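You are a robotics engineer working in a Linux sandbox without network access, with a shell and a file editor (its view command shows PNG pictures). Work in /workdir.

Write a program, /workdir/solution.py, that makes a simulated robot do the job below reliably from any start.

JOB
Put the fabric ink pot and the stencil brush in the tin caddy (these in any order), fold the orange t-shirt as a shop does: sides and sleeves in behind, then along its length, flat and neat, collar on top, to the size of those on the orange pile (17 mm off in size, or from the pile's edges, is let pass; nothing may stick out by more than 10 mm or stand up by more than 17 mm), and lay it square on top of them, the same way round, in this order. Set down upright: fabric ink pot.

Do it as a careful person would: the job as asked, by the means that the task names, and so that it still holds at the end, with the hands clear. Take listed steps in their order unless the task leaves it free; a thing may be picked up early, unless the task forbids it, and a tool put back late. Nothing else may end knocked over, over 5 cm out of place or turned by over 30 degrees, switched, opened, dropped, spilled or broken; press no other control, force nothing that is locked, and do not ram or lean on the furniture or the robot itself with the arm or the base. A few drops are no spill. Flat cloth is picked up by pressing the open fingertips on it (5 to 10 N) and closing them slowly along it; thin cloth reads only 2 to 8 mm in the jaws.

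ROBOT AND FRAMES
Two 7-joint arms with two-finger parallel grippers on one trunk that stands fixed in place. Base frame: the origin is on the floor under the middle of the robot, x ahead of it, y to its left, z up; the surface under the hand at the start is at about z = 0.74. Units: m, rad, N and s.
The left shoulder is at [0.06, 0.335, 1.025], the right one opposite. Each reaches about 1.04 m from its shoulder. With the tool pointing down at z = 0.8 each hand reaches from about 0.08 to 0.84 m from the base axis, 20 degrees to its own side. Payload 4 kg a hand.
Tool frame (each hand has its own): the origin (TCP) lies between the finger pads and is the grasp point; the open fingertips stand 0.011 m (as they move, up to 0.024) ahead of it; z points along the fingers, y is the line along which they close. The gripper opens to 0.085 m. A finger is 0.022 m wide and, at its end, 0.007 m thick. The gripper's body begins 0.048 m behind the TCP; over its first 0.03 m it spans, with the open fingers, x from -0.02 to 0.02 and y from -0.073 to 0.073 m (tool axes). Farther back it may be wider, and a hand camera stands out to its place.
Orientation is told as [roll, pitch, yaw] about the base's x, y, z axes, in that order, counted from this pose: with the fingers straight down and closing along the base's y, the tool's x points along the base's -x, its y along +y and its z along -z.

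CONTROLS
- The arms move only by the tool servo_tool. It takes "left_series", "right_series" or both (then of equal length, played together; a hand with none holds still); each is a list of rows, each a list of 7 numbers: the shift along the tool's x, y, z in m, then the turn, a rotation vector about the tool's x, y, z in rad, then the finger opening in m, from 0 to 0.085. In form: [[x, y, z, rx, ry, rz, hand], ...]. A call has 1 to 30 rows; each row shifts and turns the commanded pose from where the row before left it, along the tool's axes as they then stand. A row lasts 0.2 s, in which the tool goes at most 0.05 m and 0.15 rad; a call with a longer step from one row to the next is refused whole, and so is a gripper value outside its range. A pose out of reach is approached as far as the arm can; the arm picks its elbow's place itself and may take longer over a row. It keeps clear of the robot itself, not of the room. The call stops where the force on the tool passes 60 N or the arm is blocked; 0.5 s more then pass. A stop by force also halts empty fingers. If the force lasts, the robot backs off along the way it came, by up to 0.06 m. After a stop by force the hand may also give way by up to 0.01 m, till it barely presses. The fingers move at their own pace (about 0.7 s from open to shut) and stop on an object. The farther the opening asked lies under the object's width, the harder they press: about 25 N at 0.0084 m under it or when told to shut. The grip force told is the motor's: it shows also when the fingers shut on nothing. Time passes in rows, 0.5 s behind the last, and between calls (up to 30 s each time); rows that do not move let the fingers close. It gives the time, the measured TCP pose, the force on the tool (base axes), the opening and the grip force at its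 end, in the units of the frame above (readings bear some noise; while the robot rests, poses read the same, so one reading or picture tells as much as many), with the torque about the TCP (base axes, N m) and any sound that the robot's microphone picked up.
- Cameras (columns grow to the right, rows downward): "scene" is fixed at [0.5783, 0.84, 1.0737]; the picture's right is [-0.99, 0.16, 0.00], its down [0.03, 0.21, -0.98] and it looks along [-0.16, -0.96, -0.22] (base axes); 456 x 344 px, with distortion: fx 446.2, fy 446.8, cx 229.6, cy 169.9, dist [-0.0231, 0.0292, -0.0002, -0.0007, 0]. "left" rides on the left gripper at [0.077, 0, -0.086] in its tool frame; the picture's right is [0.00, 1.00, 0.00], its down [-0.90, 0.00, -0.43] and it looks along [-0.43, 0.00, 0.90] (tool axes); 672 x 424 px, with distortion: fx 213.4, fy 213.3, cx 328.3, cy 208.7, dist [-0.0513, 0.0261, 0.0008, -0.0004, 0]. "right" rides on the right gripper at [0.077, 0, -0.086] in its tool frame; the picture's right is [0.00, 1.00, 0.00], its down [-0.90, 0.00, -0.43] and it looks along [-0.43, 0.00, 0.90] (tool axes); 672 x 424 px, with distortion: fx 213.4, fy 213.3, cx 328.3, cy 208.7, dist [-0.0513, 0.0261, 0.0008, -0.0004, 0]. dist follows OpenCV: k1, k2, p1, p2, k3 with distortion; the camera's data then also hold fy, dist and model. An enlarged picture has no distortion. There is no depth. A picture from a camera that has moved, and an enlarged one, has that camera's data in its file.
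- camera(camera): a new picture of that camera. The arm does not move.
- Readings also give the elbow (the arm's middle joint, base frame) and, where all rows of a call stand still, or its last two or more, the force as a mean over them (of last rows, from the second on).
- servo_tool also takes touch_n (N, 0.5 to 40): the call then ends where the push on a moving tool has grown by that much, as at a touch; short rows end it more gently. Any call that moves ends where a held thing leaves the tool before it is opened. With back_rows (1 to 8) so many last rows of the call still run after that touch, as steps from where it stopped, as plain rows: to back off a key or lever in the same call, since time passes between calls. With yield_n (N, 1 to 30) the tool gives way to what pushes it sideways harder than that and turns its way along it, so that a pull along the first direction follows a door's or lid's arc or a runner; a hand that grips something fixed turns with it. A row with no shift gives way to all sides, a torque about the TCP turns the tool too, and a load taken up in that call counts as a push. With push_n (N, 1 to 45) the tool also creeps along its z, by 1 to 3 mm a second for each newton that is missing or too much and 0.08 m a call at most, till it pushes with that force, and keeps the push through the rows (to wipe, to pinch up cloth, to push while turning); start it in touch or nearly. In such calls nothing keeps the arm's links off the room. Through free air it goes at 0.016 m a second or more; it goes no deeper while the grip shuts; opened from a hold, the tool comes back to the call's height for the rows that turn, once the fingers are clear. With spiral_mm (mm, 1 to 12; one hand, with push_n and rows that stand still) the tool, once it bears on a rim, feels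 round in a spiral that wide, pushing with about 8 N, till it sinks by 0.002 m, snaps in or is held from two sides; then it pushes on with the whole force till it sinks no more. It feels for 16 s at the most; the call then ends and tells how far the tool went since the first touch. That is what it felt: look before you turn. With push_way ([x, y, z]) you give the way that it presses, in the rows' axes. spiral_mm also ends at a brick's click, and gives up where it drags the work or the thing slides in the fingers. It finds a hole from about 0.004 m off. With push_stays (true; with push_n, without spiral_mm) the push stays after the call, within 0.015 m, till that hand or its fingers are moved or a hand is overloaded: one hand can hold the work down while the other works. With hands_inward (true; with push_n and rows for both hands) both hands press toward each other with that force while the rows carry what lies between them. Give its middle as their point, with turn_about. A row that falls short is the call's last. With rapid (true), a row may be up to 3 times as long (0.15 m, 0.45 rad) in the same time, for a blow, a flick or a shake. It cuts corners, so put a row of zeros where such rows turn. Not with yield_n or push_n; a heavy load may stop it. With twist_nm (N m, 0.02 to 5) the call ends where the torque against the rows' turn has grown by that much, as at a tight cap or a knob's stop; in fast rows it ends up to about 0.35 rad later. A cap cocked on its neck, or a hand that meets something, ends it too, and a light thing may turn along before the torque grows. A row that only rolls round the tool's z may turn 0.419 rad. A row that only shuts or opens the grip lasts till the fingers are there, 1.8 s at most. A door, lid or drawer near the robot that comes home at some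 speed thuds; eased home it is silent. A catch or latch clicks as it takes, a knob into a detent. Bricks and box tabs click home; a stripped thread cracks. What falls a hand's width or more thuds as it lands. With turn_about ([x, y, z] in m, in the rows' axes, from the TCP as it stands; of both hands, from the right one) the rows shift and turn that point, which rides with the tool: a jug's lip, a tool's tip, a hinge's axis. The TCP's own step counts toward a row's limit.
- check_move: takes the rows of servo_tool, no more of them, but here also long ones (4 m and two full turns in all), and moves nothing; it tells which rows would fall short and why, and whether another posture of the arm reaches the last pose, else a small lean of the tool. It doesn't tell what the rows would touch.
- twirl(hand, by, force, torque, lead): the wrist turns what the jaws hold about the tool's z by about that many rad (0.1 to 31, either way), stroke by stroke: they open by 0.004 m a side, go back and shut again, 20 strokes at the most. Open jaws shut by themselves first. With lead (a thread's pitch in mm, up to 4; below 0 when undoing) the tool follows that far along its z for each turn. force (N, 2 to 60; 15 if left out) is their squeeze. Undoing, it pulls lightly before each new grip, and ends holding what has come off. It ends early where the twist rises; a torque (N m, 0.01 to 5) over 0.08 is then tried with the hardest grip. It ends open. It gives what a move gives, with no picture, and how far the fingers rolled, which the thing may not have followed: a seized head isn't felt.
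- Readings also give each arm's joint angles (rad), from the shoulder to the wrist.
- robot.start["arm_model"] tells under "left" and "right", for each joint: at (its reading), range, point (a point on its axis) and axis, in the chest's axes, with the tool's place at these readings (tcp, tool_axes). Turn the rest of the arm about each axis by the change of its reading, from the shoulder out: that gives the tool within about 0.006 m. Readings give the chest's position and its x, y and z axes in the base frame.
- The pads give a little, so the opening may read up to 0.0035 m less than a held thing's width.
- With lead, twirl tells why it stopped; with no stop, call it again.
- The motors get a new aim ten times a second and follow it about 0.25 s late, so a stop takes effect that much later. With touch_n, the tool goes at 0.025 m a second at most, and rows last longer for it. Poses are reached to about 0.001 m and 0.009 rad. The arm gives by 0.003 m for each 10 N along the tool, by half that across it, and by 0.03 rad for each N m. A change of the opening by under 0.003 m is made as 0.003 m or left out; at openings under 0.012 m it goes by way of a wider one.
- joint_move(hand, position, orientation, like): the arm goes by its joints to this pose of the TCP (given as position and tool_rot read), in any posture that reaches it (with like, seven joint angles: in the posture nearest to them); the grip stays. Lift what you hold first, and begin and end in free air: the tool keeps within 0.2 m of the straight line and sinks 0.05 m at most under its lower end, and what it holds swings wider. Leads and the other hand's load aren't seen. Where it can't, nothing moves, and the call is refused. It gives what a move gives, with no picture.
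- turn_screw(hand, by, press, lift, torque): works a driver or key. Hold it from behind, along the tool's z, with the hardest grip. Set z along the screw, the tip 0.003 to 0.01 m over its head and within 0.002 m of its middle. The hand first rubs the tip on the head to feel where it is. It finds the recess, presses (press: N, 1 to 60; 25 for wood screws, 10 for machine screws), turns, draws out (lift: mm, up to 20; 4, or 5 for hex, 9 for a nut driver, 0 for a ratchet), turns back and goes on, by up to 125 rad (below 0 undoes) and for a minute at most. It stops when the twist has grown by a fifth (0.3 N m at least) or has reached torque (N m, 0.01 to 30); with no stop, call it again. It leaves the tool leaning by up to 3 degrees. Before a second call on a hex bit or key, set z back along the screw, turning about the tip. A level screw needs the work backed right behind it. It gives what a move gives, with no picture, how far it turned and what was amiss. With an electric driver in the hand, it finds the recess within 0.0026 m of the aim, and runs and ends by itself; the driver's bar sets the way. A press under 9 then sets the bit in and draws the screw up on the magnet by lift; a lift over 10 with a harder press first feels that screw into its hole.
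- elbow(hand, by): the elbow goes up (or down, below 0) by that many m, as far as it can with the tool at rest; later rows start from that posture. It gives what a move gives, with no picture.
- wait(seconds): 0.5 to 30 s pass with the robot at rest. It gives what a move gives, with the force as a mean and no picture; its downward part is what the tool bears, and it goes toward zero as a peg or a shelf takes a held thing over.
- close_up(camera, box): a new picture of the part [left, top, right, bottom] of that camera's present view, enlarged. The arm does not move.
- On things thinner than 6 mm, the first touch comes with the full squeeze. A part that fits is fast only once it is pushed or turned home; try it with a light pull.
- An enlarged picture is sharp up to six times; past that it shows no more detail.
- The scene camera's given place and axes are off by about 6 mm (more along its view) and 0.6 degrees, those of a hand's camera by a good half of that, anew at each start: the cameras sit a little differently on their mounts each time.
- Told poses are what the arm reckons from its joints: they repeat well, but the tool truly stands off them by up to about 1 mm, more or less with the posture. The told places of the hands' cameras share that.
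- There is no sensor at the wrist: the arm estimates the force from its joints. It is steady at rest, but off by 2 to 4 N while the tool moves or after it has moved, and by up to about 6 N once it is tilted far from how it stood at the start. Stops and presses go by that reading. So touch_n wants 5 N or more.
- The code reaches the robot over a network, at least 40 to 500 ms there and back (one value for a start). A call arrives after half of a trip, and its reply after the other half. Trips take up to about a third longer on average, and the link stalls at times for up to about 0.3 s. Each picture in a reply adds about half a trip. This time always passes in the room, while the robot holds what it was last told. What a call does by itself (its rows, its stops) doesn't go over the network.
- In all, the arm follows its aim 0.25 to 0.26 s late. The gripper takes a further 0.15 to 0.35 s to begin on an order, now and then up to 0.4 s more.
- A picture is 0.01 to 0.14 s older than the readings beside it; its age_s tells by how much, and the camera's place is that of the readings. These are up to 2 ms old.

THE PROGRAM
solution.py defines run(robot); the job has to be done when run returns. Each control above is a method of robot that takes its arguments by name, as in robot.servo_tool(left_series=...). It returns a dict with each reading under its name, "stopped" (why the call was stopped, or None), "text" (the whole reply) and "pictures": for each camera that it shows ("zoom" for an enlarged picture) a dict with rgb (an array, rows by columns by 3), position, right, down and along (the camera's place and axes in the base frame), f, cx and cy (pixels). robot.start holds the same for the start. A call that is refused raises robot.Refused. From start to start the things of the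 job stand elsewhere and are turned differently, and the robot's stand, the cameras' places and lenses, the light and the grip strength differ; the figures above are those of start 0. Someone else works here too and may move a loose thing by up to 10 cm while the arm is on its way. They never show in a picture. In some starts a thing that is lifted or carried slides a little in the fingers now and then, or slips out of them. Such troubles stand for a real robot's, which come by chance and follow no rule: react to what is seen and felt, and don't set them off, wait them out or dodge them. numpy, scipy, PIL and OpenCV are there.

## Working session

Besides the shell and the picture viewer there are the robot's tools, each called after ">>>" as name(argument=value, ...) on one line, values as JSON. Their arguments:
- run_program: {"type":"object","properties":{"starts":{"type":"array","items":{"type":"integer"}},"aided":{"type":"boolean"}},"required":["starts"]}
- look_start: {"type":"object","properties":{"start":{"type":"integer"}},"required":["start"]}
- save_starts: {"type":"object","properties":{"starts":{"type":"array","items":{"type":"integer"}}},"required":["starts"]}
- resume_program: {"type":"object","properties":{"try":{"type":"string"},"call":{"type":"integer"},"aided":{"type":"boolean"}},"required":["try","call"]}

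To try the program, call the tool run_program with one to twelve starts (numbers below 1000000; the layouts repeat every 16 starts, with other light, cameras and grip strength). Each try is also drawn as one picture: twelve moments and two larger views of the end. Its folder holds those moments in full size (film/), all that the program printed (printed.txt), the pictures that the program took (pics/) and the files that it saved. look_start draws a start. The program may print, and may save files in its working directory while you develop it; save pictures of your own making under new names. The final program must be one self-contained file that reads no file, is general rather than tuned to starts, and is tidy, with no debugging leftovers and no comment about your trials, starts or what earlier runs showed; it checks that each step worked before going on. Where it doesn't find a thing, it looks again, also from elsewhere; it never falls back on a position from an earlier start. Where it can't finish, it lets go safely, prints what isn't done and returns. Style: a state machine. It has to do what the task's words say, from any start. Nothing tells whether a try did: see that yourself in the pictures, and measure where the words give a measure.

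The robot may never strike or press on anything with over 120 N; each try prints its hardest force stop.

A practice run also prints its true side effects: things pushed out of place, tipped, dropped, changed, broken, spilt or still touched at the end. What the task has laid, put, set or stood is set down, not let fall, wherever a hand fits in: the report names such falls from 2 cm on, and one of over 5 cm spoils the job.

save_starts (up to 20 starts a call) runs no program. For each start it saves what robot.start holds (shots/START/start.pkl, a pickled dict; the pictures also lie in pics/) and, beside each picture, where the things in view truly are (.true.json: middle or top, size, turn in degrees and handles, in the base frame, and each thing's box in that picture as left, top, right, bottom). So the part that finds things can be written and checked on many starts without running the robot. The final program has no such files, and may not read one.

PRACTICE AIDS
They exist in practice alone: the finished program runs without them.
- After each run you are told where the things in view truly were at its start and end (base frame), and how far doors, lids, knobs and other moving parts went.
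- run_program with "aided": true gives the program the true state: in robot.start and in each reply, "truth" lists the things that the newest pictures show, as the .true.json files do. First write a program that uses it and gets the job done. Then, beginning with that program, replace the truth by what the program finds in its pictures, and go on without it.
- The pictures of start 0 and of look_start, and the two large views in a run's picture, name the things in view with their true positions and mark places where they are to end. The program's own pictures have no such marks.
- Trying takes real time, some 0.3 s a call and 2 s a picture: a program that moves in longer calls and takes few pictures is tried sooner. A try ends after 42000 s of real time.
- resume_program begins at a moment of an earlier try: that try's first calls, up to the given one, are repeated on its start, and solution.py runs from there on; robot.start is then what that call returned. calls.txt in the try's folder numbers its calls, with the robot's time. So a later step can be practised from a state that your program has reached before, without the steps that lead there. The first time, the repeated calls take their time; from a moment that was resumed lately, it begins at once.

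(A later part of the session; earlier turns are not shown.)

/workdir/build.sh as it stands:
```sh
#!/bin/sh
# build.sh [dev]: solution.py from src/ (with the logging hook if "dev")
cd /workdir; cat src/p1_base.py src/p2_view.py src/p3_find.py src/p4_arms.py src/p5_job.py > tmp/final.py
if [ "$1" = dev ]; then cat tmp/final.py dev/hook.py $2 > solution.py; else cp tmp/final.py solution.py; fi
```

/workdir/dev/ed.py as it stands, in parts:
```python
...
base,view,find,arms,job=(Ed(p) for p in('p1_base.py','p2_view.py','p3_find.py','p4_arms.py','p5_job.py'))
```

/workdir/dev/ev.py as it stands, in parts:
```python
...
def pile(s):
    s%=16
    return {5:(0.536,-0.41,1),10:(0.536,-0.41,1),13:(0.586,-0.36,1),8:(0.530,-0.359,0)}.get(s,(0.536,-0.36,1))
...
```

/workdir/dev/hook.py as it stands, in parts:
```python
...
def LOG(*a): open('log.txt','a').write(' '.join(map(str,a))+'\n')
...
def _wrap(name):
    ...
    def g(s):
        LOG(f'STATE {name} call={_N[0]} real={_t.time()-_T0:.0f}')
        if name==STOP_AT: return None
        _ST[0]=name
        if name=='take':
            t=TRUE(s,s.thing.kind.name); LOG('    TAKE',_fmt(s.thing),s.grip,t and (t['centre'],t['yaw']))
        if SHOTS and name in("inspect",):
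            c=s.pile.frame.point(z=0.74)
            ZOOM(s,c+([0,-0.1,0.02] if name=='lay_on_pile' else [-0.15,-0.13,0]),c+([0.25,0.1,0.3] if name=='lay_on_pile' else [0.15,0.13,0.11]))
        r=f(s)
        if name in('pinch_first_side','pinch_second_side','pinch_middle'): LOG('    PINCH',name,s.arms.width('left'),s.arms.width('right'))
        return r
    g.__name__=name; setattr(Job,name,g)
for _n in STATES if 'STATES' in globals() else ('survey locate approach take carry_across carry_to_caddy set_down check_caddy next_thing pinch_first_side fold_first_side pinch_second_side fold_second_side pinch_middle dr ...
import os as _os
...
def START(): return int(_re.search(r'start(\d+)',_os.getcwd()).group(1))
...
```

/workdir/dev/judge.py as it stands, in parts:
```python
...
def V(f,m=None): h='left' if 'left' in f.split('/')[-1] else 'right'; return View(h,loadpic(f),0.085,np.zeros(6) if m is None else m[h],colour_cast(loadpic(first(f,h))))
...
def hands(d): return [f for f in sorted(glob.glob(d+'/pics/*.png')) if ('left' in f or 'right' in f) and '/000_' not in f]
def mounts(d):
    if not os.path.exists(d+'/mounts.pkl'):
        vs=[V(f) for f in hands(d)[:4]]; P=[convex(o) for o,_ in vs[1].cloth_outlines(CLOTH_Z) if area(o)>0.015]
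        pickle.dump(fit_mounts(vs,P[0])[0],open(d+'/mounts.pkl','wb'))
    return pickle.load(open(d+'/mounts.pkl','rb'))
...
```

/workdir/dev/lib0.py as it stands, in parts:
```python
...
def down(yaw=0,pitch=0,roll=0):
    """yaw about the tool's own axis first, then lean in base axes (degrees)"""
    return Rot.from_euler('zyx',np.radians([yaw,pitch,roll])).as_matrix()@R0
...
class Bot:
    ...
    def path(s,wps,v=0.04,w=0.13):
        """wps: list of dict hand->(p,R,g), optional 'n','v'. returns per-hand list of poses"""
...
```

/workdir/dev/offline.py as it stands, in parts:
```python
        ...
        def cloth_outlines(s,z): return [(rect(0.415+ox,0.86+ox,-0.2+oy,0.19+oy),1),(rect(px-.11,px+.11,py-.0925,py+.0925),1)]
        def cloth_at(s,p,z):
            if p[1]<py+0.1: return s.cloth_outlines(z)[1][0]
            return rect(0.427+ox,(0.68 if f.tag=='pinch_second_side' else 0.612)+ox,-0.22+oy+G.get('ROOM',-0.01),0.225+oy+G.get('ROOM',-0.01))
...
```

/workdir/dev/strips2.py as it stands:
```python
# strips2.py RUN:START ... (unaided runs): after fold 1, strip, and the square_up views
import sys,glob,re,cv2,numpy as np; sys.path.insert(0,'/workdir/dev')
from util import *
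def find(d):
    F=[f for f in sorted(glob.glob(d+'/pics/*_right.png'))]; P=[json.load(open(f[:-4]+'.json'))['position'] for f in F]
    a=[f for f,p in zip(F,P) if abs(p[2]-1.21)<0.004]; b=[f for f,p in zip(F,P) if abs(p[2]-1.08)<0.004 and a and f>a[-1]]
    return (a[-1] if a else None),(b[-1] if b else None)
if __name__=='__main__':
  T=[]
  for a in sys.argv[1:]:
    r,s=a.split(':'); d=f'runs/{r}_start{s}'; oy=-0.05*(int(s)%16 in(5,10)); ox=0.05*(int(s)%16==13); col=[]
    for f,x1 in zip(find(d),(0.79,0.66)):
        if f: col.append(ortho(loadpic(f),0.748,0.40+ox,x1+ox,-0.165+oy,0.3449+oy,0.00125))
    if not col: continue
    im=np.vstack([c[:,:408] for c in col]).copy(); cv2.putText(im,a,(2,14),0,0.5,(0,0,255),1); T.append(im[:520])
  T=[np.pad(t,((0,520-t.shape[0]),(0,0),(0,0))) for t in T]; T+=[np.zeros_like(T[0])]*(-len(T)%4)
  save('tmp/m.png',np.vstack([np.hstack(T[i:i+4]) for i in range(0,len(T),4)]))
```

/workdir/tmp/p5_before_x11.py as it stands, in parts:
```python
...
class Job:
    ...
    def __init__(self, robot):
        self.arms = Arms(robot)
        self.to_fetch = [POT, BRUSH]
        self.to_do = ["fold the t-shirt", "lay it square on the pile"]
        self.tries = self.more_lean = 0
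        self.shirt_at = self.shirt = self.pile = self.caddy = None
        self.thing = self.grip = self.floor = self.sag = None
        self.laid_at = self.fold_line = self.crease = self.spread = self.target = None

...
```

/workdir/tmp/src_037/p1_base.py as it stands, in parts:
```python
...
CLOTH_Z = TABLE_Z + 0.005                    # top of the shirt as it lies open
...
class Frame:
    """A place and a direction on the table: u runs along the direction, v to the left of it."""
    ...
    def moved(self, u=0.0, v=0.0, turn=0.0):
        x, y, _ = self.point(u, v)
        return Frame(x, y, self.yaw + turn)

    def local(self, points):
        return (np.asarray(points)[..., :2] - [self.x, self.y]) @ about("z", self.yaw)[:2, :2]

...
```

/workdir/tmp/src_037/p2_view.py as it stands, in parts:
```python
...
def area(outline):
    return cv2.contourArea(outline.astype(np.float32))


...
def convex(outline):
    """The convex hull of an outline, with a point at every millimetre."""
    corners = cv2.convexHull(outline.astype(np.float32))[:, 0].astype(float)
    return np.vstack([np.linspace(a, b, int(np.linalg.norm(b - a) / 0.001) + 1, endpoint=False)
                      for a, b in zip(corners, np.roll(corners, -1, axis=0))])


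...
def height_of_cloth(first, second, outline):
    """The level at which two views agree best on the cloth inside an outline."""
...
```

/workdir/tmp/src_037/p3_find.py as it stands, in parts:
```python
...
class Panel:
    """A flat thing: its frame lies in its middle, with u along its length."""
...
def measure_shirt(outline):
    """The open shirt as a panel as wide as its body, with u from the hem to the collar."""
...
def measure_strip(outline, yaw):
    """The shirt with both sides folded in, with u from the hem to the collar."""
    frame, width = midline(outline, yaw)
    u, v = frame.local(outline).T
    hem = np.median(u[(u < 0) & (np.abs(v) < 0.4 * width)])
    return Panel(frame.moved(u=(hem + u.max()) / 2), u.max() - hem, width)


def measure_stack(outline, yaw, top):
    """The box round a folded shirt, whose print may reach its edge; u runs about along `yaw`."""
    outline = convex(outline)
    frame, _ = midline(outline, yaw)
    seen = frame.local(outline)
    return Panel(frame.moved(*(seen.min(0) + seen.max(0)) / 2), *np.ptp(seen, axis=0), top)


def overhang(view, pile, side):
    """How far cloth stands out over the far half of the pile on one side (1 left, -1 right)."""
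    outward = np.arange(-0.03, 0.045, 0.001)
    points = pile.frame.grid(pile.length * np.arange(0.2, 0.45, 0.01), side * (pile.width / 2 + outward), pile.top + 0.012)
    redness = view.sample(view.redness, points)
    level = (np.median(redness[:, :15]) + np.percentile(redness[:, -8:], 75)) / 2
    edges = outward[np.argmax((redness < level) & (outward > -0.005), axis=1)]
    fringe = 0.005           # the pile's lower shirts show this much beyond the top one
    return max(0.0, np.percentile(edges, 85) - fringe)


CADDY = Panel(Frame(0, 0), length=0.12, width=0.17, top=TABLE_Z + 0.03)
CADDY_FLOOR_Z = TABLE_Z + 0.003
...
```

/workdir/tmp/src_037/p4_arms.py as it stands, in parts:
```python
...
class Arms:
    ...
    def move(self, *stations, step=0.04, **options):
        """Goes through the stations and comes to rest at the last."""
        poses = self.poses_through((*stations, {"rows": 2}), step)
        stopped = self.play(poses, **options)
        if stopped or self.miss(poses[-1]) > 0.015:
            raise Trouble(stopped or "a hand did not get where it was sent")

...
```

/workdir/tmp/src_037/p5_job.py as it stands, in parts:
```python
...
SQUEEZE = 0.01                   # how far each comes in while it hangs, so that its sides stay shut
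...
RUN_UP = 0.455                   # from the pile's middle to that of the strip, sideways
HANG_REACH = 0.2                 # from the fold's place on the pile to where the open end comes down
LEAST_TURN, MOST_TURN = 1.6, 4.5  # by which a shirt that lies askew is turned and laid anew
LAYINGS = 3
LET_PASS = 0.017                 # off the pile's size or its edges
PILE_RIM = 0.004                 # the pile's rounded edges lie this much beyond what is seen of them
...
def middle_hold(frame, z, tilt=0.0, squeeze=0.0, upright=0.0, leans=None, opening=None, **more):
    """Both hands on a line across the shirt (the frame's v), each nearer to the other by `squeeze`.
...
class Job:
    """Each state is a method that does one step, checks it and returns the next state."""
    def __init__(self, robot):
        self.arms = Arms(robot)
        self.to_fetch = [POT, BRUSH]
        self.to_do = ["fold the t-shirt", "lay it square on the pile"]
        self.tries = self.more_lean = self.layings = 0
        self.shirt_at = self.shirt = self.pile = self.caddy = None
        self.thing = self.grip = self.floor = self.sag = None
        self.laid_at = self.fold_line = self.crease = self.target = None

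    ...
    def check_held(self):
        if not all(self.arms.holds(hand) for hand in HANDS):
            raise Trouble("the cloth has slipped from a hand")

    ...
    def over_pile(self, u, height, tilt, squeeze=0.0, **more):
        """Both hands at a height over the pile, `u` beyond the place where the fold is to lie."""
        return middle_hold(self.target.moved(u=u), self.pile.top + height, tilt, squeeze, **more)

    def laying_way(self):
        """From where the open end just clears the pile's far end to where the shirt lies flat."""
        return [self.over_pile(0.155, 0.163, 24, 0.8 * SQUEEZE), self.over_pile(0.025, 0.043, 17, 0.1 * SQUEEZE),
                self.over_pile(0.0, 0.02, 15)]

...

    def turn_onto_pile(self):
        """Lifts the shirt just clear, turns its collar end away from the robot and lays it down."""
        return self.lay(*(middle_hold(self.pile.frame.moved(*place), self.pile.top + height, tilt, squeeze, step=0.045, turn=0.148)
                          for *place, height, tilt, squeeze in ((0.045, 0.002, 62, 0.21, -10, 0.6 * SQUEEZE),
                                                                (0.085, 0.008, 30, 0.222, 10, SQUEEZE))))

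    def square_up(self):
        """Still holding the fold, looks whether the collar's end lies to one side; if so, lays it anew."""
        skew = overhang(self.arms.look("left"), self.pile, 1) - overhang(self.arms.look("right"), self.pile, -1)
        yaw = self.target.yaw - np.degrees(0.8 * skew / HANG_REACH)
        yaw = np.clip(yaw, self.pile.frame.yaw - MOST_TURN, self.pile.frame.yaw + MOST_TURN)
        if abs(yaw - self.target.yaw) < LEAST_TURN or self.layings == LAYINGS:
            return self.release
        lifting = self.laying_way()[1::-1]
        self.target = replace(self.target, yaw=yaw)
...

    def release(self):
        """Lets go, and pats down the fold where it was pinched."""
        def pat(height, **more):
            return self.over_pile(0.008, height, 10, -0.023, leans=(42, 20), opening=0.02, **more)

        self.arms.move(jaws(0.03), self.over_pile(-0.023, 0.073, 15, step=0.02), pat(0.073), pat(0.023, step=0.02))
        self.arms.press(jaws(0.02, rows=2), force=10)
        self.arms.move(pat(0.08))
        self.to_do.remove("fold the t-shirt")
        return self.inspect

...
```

```bash
cd /workdir && for s in 0 1 2 3 4 5 6 7 9 10 11 13; do echo -n "$s: "; grep -h "PINCH" runs/031_start$s/log.txt | awk '{printf "%s %s | ",$3*1000,$4*1000}'; echo; done; cat dev/ev.py | head -30; cat dev/ed.py; grep -n "camera" runs/032_start104/calls.txt | tail -8;  sed -n '120,136p' runs/032_start104/calls.txt
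```

```text
0: 3.6 3.6 | 7.2 7.9 | 7.6 8.3 | 
1: 6.5 6.5 | 6.1 6.8 | 6.5 8.5 | 
2: 3.6 6.5 | 3.6 6.8 | 6.8 7.7 | 
3: 6.4 7.2 | 6.7 4.5 | 7.7 7.7 | 
4: 3.3 7.3 | 7.7 7.3 | 7.7 7.7 | 
5: 3.6 4 | 5.2 4.4 | 8.4 7.2 | 
6: 3.6 6 | 4.4 3.6 | 6.4 8.4 | 
7: 3.6 3.9 | 3.6 7.5 | 7.3 7.5 | 
9: 3.5 3.5 | 3.5 5.1 | 8 9 | 
10: 3.6 3.6 | 3.6 3.6 | 5.9 7.2 | 
11: 3.6 6.8 | 7.2 7.6 | 8 7.6 | 
13: 3.5 3.5 | 7.4 3.9 | 9 7 | 
# ev.py RUN [extra zooms] [starts...] -> tmp/m.png: last right picture from above with the true pile box, and the last zooms
import sys,glob,cv2,numpy as np; sys.path.insert(0,'/workdir/dev')
from util import *
def pile(s):
    s%=16
    return {5:(0.536,-0.41,1),10:(0.536,-0.41,1),13:(0.586,-0.36,1),8:(0.530,-0.359,0)}.get(s,(0.536,-0.36,1))
def tile(d,extra=0):
    s=int(d.split('start')[1]); px,py,yaw=pile(s)
    f=sorted(glob.glob(d+'/pics/*_right.png'))[-1]; p=loadpic(f)
    im=np.ascontiguousarray(ortho(p,0.80,px-0.15,px+0.1495,py-0.15,py+0.1495,0.001))[:300,:300].copy()
    a=np.radians(yaw); R=np.array([[np.cos(a),-np.sin(a)],[np.sin(a),np.cos(a)]])
    q=np.array([[1,1],[1,-1],[-1,-1],[-1,1]])*[0.1145,0.0945]@R.T
    cv2.polylines(im,[np.round(150-q[:,::-1]*1000).astype(np.int32)],True,(0,255,0),1)
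    cv2.putText(im,d.split('/')[-1],(2,12),0,0.45,(0,0,255),1); out=[im]
    for z in sorted(glob.glob(d+'/pics/*_zoom.png'))[::-1][:1+extra]:
        a=cv2.imread(z)[:,:,::-1]; k=min(360/a.shape[1],300/a.shape[0]); a=cv2.resize(a,None,fx=k,fy=k,interpolation=cv2.INTER_AREA)
        out.append(np.pad(a,((0,300-a.shape[0]),(0,360-a.shape[1]),(0,0))))
    o=np.hstack(out); return np.pad(o,((0,0),(0,300+360*(1+extra)-o.shape[1]),(0,0)))
if __name__=='__main__':
    ex=int(sys.argv[2]) if len(sys.argv)>2 else 0; n=3 if ex==0 else 2
    D=sorted(glob.glob(f'runs/{sys.argv[1]}_start*'),key=lambda s:int(s.split('start')[1]))
    if sys.argv[3:]: D=[d for d in D if d.split('start')[1] in sys.argv[3:]]
    T=[tile(d,ex) for d in D]
    T+=[np.zeros_like(T[0])]*(-len(T)%n)
    save('tmp/m.png',np.vstack([np.hstack(T[i:i+n]) for i in range(0,len(T),n)]))
class Ed:
    def __init__(s,p): s.p='/workdir/src/'+p; s.s=open(s.p).read()
    def __call__(s,a,b):
        assert s.s.count(a)==1,(a,s.s.count(a)); s.s=s.s.replace(a,b); open(s.p,'w').write(s.s); return s
base,view,find,arms,job=(Ed(p) for p in('p1_base.py','p2_view.py','p3_find.py','p4_arms.py','p5_job.py'))
77:77 158.0 s camera
88:88 203.3 s camera
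95:95 233.3 s camera
104:104 268.4 s camera
105:105 268.6 s camera
107:107 274.8 s camera
108:108 275.0 s camera
114:114 287.6 s camera
```

```bash
cd /workdir && python3 - <<'E'
import sys; sys.path.insert(0,'dev')
from ed import *
s=job.s
a=s.index("    def laying_way(self):"); b=s.index("    def release(self):")
job(s[a:b],'''    def turn_onto_pile(self):
        """Lifts the shirt just clear, turns its collar end away from the robot and lays it down.

        All is done in one go, as the sides creep open while the shirt hangs.
        """
        turning = [middle_hold(self.pile.frame.moved(*place), self.pile.top + height, tilt, squeeze, **BRISK)
                   for *place, height, tilt, squeeze in ((0.045, 0.002, 62, 0.21, -10, 0.6 * SQUEEZE),
                                                         (0.085, 0.008, 30, 0.222, 10, SQUEEZE))]
        self.arms.move(*turning, self.over_pile(0.2, 0.218, 26, SQUEEZE, **BRISK), self.over_pile(0.155, 0.163, 24, 0.8 * SQUEEZE),
                       self.over_pile(0.025, 0.043, 17, 0.1 * SQUEEZE), self.over_pile(0.0, 0.02, 15), step=0.028)
        self.check_held()
        return self.release

''')
job('''HANG_REACH = 0.2                 # from the fold's place on the pile to where the open end comes down
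LEAST_TURN, MOST_TURN = 1.6, 4.5  # by which a shirt that lies askew is turned and laid anew
LAYINGS = 3
''','''BRISK = {"step": 0.045, "turn": 0.148}        # the longest rows that the robot takes
''')
job("self.tries = self.more_lean = self.layings = 0","self.tries = self.more_lean = 0")
s=find.s; a=s.index("def overhang("); b=s.index("CADDY = Panel(")
find(s[a:b],'')
E
sed -i 's/ turn_onto_pile square_up release/ turn_onto_pile release/' dev/hook.py
cat > dev/x16.py <<'E'

def run(robot):
    import pickle
    job=Job(robot); s=START(); RUN={104:'032'}.get(s,'037')
    job.arms.mounts=pickle.load(open(f'/workdir/runs/{RUN}_start{s}/mounts.pkl','rb'))
    for k,v in pickle.load(open(f'/workdir/tmp/state_{s}.pkl','rb')).items():
        setattr(job,k,Panel(Frame(*v[0]),*v[1:]) if k!='laid_at' else Frame(*v))
    job.to_fetch=[]; job.survey=job.pinch_middle; job.run()
E
cat > dev/state.py <<'E'
# state.py RUN START: replays the perception of an unaided run -> tmp/state_S.pkl
import sys; sys.path.insert(0,'/workdir/dev')
from judge import *
from strips2 import find
d=f'runs/{sys.argv[1]}_start{sys.argv[2]}'; m=mounts(d); H=hands(d)
patches=[convex(o) for o,_ in V(H[1]).cloth_outlines(CLOTH_Z) if area(o)>0.015]; at=[(p.min(0)+p.max(0))/2 for p in patches]
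level=height_of_cloth(V(H[5],m),V(H[4],m),patches[1]); pl=measure_stack(V(H[6],m).cloth_at(at[1],level-.004),0.,level+.006)
a,b=find(d); sh=measure_shirt(V(H[H.index(a)-1],m).cloth_at(at[0]-[0,.06],CLOTH_Z)); st=measure_strip(V(b,m).cloth_outlines(.75)[0][0],90)
t=lambda p:((p.frame.x,p.frame.y,p.frame.yaw),p.length,p.width,p.top); S=dict(pile=t(pl),shirt=t(sh),laid_at=t(st)[0]); print(S)
pickle.dump(S,open(f'tmp/state_{sys.argv[2]}.pkl','wb'))
E
python3 dev/state.py 032 104; python3 dev/state.py 037 306; ./build.sh; python3 dev/offline.py 0 2>&1 | tail -5; ./build.sh dev dev/x16.py
```

```text
{'pile': ((np.float64(0.5285231376592341), np.float64(-0.359852550845801), np.float64(0.4158927859245728)), np.float64(0.21637663635481105), np.float64(0.1850670714909579), 0.783), 'shirt': ((np.float64(0.638871193722345), np.float64(-0.006224846583979915), np.float64(0.11864221096038818)), np.float64(0.4406570896392592), np.float64(0.32378565848630814), 0.745), 'laid_at': (np.float64(0.5257649412480679), np.float64(0.10038782633514623), np.float64(91.01777773765885))}
{'pile': ((np.float64(0.5372073384865044), np.float64(-0.3603533537206174), np.float64(1.936825225040224)), np.float64(0.21734655267364372), np.float64(0.18720822245027596), 0.782), 'shirt': ((np.float64(0.6403658454502419), np.float64(-0.00353655379472909), np.float64(0.2256300449371338)), np.float64(0.444109762678925), np.float64(0.3284156336451669), 0.745), 'laid_at': (np.float64(0.5216095134395482), np.float64(0.10005348940408615), np.float64(91.71034661075726))}
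  pinch_first_si t=136 arm=0.159 | l [ 0.2  1.1 -0.6  0.8  0.8  1.   2.5] r [ 0.9  0.7 -0.1  1.4  0.3  0.9 -1.1]
  draw_onto_pile t=208 arm=0.158 | l [ 0.9  1.1 -0.8  1.   1.5  0.9 -1.9] r [ 0.   0.7 -0.1  1.4  0.5  1.1 -0.6]
  turn_onto_pile t=214 grip=0.019 rq6=0.124 | l [ 0.4  1.2 -1.   1.6  1.9  0.4 -0.7] r [ 0.1  0.4  0.2  2.3  0.2  0.1 -1.7]
  release        t=217 rq6=0.124 | l [ 0.3  1.1 -1.   1.5  1.5  0.3 -0.4] r [ 0.4  0.5  0.4  2.2  0.5  0.3 -2. ]
layout 0 t=227 ['r90/15', 'r51/15']
```

>>> resume_program(try="032_start104", call=93, aided=true)

```text
start 104: the program crashed; ended at 277 s after 13 calls; force stops 0; side effects: none; picture: runs/038_start104/film.png
truly, at the start (base frame, m): fabric ink pot middle [0.526, -0.217, 0.766], turned -81.0 degrees; tin caddy top [0.735, -0.365, 0.743], turned -90.0 degrees; stencil brush middle [0.608, 0.306, 0.752], turned 137.0 degrees; orange t-shirt middle [0.646, -0.005, 0.742], its own corners (two of the hem, then the upper outer ends) [[0.415, 0.161, 0.742], [0.415, -0.172, 0.742], [0.761, -0.258, 0.743], [0.761, 0.247, 0.743]], the middle of its top edge [0.849, -0.005, 0.742], 100% lying open; folded orange t-shirt middle [0.53, -0.359, 0.771], turned -90.0 degrees; folded orange t-shirt middle [0.528, -0.368, 0.75], turned -93.0 degrees; tin caddy middle [0.735, -0.365, 0.755], turned -90.0 degrees
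truly, at the end (base frame, m): fabric ink pot middle [0.758, -0.402, 0.77], turned -171.0 degrees; tin caddy top [0.735, -0.365, 0.743], turned -90.0 degrees; stencil brush middle [0.735, -0.33, 0.756], turned 129.0 degrees; orange t-shirt middle [0.514, -0.358, 0.795], its own corners (two of the hem, then the upper outer ends) [[0.586, -0.294, 0.79], [0.595, -0.429, 0.785], [0.58, -0.328, 0.799], [0.554, -0.39, 0.8]], the middle of its top edge [0.637, -0.36, 0.783], 31% lying open; folded orange t-shirt middle [0.53, -0.359, 0.771], turned -90.0 degrees; folded orange t-shirt middle [0.528, -0.368, 0.75], turned -93.0 degrees; tin caddy middle [0.735, -0.365, 0.755], turned -90.0 degrees
Traceback (most recent call last):
  File "solution.py", line 1238, in run
    job.to_fetch=[]; job.survey=job.pinch_middle; job.run()
                                                  ~~~~~~~^^
  File "solution.py", line 761, in run
    state = state()
  File "solution.py", line 1199, in g
    ZOOM(s,c+([0,-0.1,0.02] if name=='lay_on_pile' else [-0.15,-0.13,0]),c+([0.25,0.1,0.3] if name=='lay_on_pile' else [0.15,0.13,0.11]))
    ~~~~^^^^^^^^^^^^^^^^^^^^^^^^^^^^^^^^^^^^^^^^^^^^^^^^^^^^^^^^^^^^^^^^^^^^^^^^^^^^^^^^^^^^^^^^^^^^^^^^^^^^^^^^^^^^^^^^^^^^^^^^^^^^^^^^^
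  File "solution.py", line 1172, in ZOOM
    p=job.arms.robot.start['pictures'][cam]; d=np.array([[x,y,z] for x in(lo[0],hi[0]) for y in(lo[1],hi[1]) for z in(lo[2],hi[2])])-p['position']; z=d@p['along']
      ~~~~~~~~~~~~~~~~~~~~~~~~~~~~~~~~^^^^^
KeyError: 'scene'
```

```bash
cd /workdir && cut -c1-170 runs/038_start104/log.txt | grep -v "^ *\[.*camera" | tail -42
```

```text
STATE pinch_middle call=0 real=506
  [1] t=233.2 servo_tool   
       r [0.457  0.0999 0.9877] F [-0.5, -1.6, -0.3] w 0.0849 el [ 0.24 -0.15  1.36] q [ 0.8  0.7 -0.1  1.1  0.2  1.3 -0.9]
    TRUTH pinch_middle {'corners': [[0.63, -0.11, 0.75], [0.601, 0.304, 0.746], [0.433, 0.299, 0.742], [0.427, -0.116, 0.754]], 'top_z': 0.762, 'own_corners': [[0.476, -0
    = measure_strip (0.5256,0.1006,91.0) 0.4338x0.1784 top 0.745
  [3] t=237.1 servo_tool   
       l [0.4736 0.4492 1.0226] F [0.7, 2.3, -0.5] w 0.0849 el [0.18 0.38 1.43] q [-0.4  0.3 -0.1  1.6  0.   1.3  0.2]
       r [ 0.5891 -0.0966  0.9587] F [0.5, -0.9, 0.6] w 0.0849 el [ 0.3  -0.24  1.36] q [ 0.4  0.6 -0.1  1.2  0.1  1.2 -0.5]
  [4] t=244.6 joint_move   
       l [0.4624 0.1522 0.9045] F [1.8, 0.6, -2.5] w 0.0851 el [0.25 0.34 1.4 ] q [-0.   0.5 -0.9  2.3  1.6  0.8 -2.1]
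  [5] t=246.0 joint_move   
       r [ 0.5787 -0.0966  0.9029] F [0.6, 0.3, 1.1] w 0.0849 el [ 0.34 -0.27  1.34] q [ 0.2  0.7 -0.4  1.3  0.3  1.1 -0.6]
  [6] t=249.6 servo_tool   
       l [0.4638 0.0815 0.8745] F [0.0, 0.6, -1.2] w 0.0681 el [0.3  0.28 1.36] q [ 0.2  0.6 -0.9  2.2  1.6  0.9 -2.2]
       r [0.5749 0.085  0.8724] F [-0.4, -0.8, 0.0] w 0.0688 el [ 0.36 -0.14  1.25] q [ 0.6  1.  -0.3  0.8  0.3  1.3 -0.8]
  [7] t=251.4 servo_tool   
       l [0.4629 0.0817 0.7758] F [0.9, 1.2, -1.3] w 0.0681 el [0.37 0.23 1.29] q [ 0.3  0.9 -0.7  2.2  1.9  1.  -2.6]
       r [0.575  0.0839 0.7743] F [-0.6, 0.0, 0.4] w 0.0688 el [ 0.38 -0.13  1.22] q [ 0.6  1.1 -0.3  0.9  0.3  1.1 -0.8]
  [8] t=259.5 servo_tool  {'push_n': 10} 
       l [0.4763 0.0801 0.7691] F [1.7, -0.6, 14.9] w 0.0071 el [0.38 0.23 1.28] q [ 0.3  0.9 -0.7  2.2  2.   1.  -2.6]
       r [0.5775 0.0858 0.7682] F [-0.7, -0.1, 10.9] w 0.0064 el [ 0.38 -0.13  1.21] q [ 0.6  1.1 -0.3  0.9  0.3  1.1 -0.8]
    PINCH pinch_middle 0.0071 0.0064
STATE draw_onto_pile call=8 real=604
  [9] t=265.5 servo_tool   
       l [ 0.4978 -0.3643  0.9184] F [2.2, 2.1, -2.4] w 0.0064 el [0.31 0.06 1.22] q [ 0.8  1.1 -0.8  1.   1.6  1.  -1.9]
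       r [ 0.6059 -0.3862  0.9247] F [1.0, 0.2, 0.2] w 0.0064 el [ 0.31 -0.32  1.36] q [ 0.1  0.6 -0.1  1.4  0.5  1.1 -0.6]
STATE turn_onto_pile call=9 real=677
  [10] t=271.6 servo_tool   
       l [ 0.4316 -0.2958  0.8262] F [3.6, 1.6, -0.2] w 0.0064 el [0.43 0.2  1.17] q [ 0.4  1.2 -1.1  1.6  1.9  0.5 -0.6]
       r [ 0.4317 -0.4055  0.8262] F [0.4, 0.1, 1.2] w 0.0064 el [ 0.23 -0.32  1.41] q [ 0.1  0.4  0.3  2.3  0.2  0.1 -1.6]
STATE release call=10 real=756
  [11] t=274.8 servo_tool   
       l [ 0.4401 -0.2734  0.8297] F [2.9, 2.7, 1.2] w 0.02 el [0.44 0.22 1.18] q [ 0.3  1.2 -1.1  1.6  1.7  0.5 -0.4]
       r [ 0.4419 -0.4261  0.8304] F [0.1, -0.9, 1.5] w 0.0196 el [ 0.25 -0.26  1.39] q [ 0.4  0.5  0.5  2.2  0.4  0.3 -2. ]
  [12] t=275.9 servo_tool  {'push_n': 10} 
       l [ 0.4405 -0.2762  0.827 ] F [1.4, 2.6, -1.5] w 0.02 el [0.44 0.22 1.17] q [ 0.3  1.2 -1.1  1.5  1.7  0.5 -0.4]
       r [ 0.443  -0.428   0.8257] F [0.1, -1.3, 0.9] w 0.0196 el [ 0.26 -0.26  1.39] q [ 0.4  0.5  0.5  2.2  0.4  0.3 -2. ]
  [13] t=277.3 servo_tool   
       l [ 0.44   -0.2731  0.8863] F [3.0, 2.2, -1.2] w 0.02 el [0.43 0.23 1.2 ] q [ 0.3  1.1 -1.2  1.5  1.5  0.6 -0.3]
       r [ 0.4419 -0.4256  0.8877] F [-0.4, -0.9, 0.0] w 0.0196 el [ 0.2  -0.28  1.42] q [ 0.4  0.3  0.4  2.2  0.4  0.5 -1.9]
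STATE inspect call=13 real=797
```

```bash
cd /workdir && cat > dev/flaps.py <<'E'
# flaps.py RUN... : own corners (v from the strip's middle line) in the strip and at the end
import sys,glob,re,ast,numpy as np; sys.path.insert(0,'/workdir/dev')
from judge import Frame,pile
for r in sys.argv[1:]:
  for d in sorted(glob.glob(f'runs/{r}_start*'),key=lambda s:int(s.split('start')[1])):
    s=open(d+'/log.txt').read(); P=Frame(*pile(int(d.split('start')[1])))
    m=re.findall(r'measure_strip \((\S+),(\S+),(\S+)\)',s)
    if not m: continue
    F=Frame(*map(float,m[-1])); T=lambda tag:(lambda x:ast.literal_eval(x[-1]) if x else None)(re.findall('TRUTH '+tag+r' (\{.*\})',s))
    t=T('pinch_middle'); c=F.local(np.array(t['own_corners']))*1e3; var=re.findall(r'VAR (\S+)',s)
    out=f"{d[5:]:13} {var[0] if var else '':2} strip hem {c[0,1]:+3.0f} {c[1,1]:+3.0f} sleeves {c[2,1]:+3.0f} {c[3,1]:+3.0f} top {t['top_z']:.3f} | pinch "+' '.join('%.1f'%(float(x)*1e3) for x in re.findall(r'PINCH pinch_middle (\S+) (\S+)',s)[-1])
    t=T('inspect')
    if t:
        c=P.local(np.array(t['own_corners']))*1e3; q=P.local(np.array(t['corners']))*1e3
        out+=f" | end hem {c[0,1]:+3.0f} {c[1,1]:+3.0f} sl {c[2,1]:+3.0f} {c[3,1]:+3.0f} top {t['top_z']:.3f}"
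    print(out)
E
python3 dev/flaps.py 031 038
```

```text
031_start0    0  strip hem +41 -46 sleeves +64 -73 top 0.766 | pinch 7.6 8.3 | end hem +51 -48 sl +37 -33 top 0.820
031_start1    1  strip hem +45 -41 sleeves +61 -69 top 0.762 | pinch 6.5 8.5 | end hem +47 -58 sl +30 -30 top 0.815
031_start2    0  strip hem +55 -32 sleeves +65 -59 top 0.762 | pinch 6.8 7.7 | end hem +66 -41 sl +12 -33 top 0.819
031_start3    1  strip hem +50 -41 sleeves +59 -65 top 0.764 | pinch 7.7 7.7 | end hem +49 -63 sl +32 -38 top 0.815
031_start4    0  strip hem +50 -38 sleeves +55 -65 top 0.763 | pinch 7.7 7.7 | end hem +47 -52 sl +32 -34 top 0.817
031_start5    1  strip hem +52 -52 sleeves +62 -67 top 0.763 | pinch 8.4 7.2 | end hem +46 -54 sl +35 -26 top 0.819
031_start6    0  strip hem +62 -62 sleeves +66 -72 top 0.763 | pinch 6.4 8.4 | end hem +54 -56 sl +40 -15 top 0.816
031_start7    1  strip hem +45 -54 sleeves +66 -74 top 0.763 | pinch 7.3 7.5 | end hem +53 -47 sl +37 -23 top 0.819
031_start9    0  strip hem +50 -31 sleeves +65 -61 top 0.762 | pinch 8.0 9.0 | end hem +45 -34 sl +41  -2 top 0.817
031_start10   1  strip hem +48 -38 sleeves +56 -68 top 0.761 | pinch 5.9 7.2 | end hem +27 -63 sl +39 -49 top 0.816
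031_start11   0  strip hem +51 -43 sleeves +54 -59 top 0.764 | pinch 8.0 7.6 | end hem +56 -59 sl +36 -33 top 0.817
031_start13   1  strip hem +58 -18 sleeves +64 -60 top 0.768 | pinch 9.0 7.0 | end hem +51 -24 sl +38 -41 top 0.817
038_start104     strip hem +53 -47 sleeves +63 -64 top 0.762 | pinch 7.1 6.4
```

```bash
cd /workdir && python3 - <<'E'
import sys; sys.path.insert(0,'dev')
from ed import *
job("FIRST_FOLD = (0.005, -0.008) ","FIRST_FOLD = (0.002, -0.01)  ")
job("STRIP = (0.008, -0.016) ","STRIP = (0.003, -0.02)  ")
E
sed -i 's/if SHOTS and name in("inspect",):/if SHOTS and name in("inspect",) and "scene" in s.arms.robot.start["pictures"]:/' dev/hook.py
cat > dev/x17.py <<'E'

_tp=Job.turn_onto_pile
def _t2(s):
    if V=='fast':
        BRISK.update(step=0.09,turn=0.27); mv=s.arms.move
        s.arms.move=lambda *a,**k: mv(*a,**{**k,'step':0.04},rapid=True)
        try: return _tp(s)
        finally: del s.arms.move
    return _tp(s)
_t2.__name__='turn_onto_pile'; Job.turn_onto_pile=_t2
def run(robot):
    global V
    V=['base','fast'][START()%2]; LOG('VAR',V)
    Job(robot).run()
E
./build.sh dev dev/x17.py; grep -n "FIRST_FOLD =\|STRIP =" src/p5_job.py
```

```text
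26:FIRST_FOLD = (0.002, -0.01)      # beyond half the pile's width, at the hem and at the collar
27:STRIP = (0.003, -0.02)           # the same for the whole width: the shoulders roll out while it hangs
```

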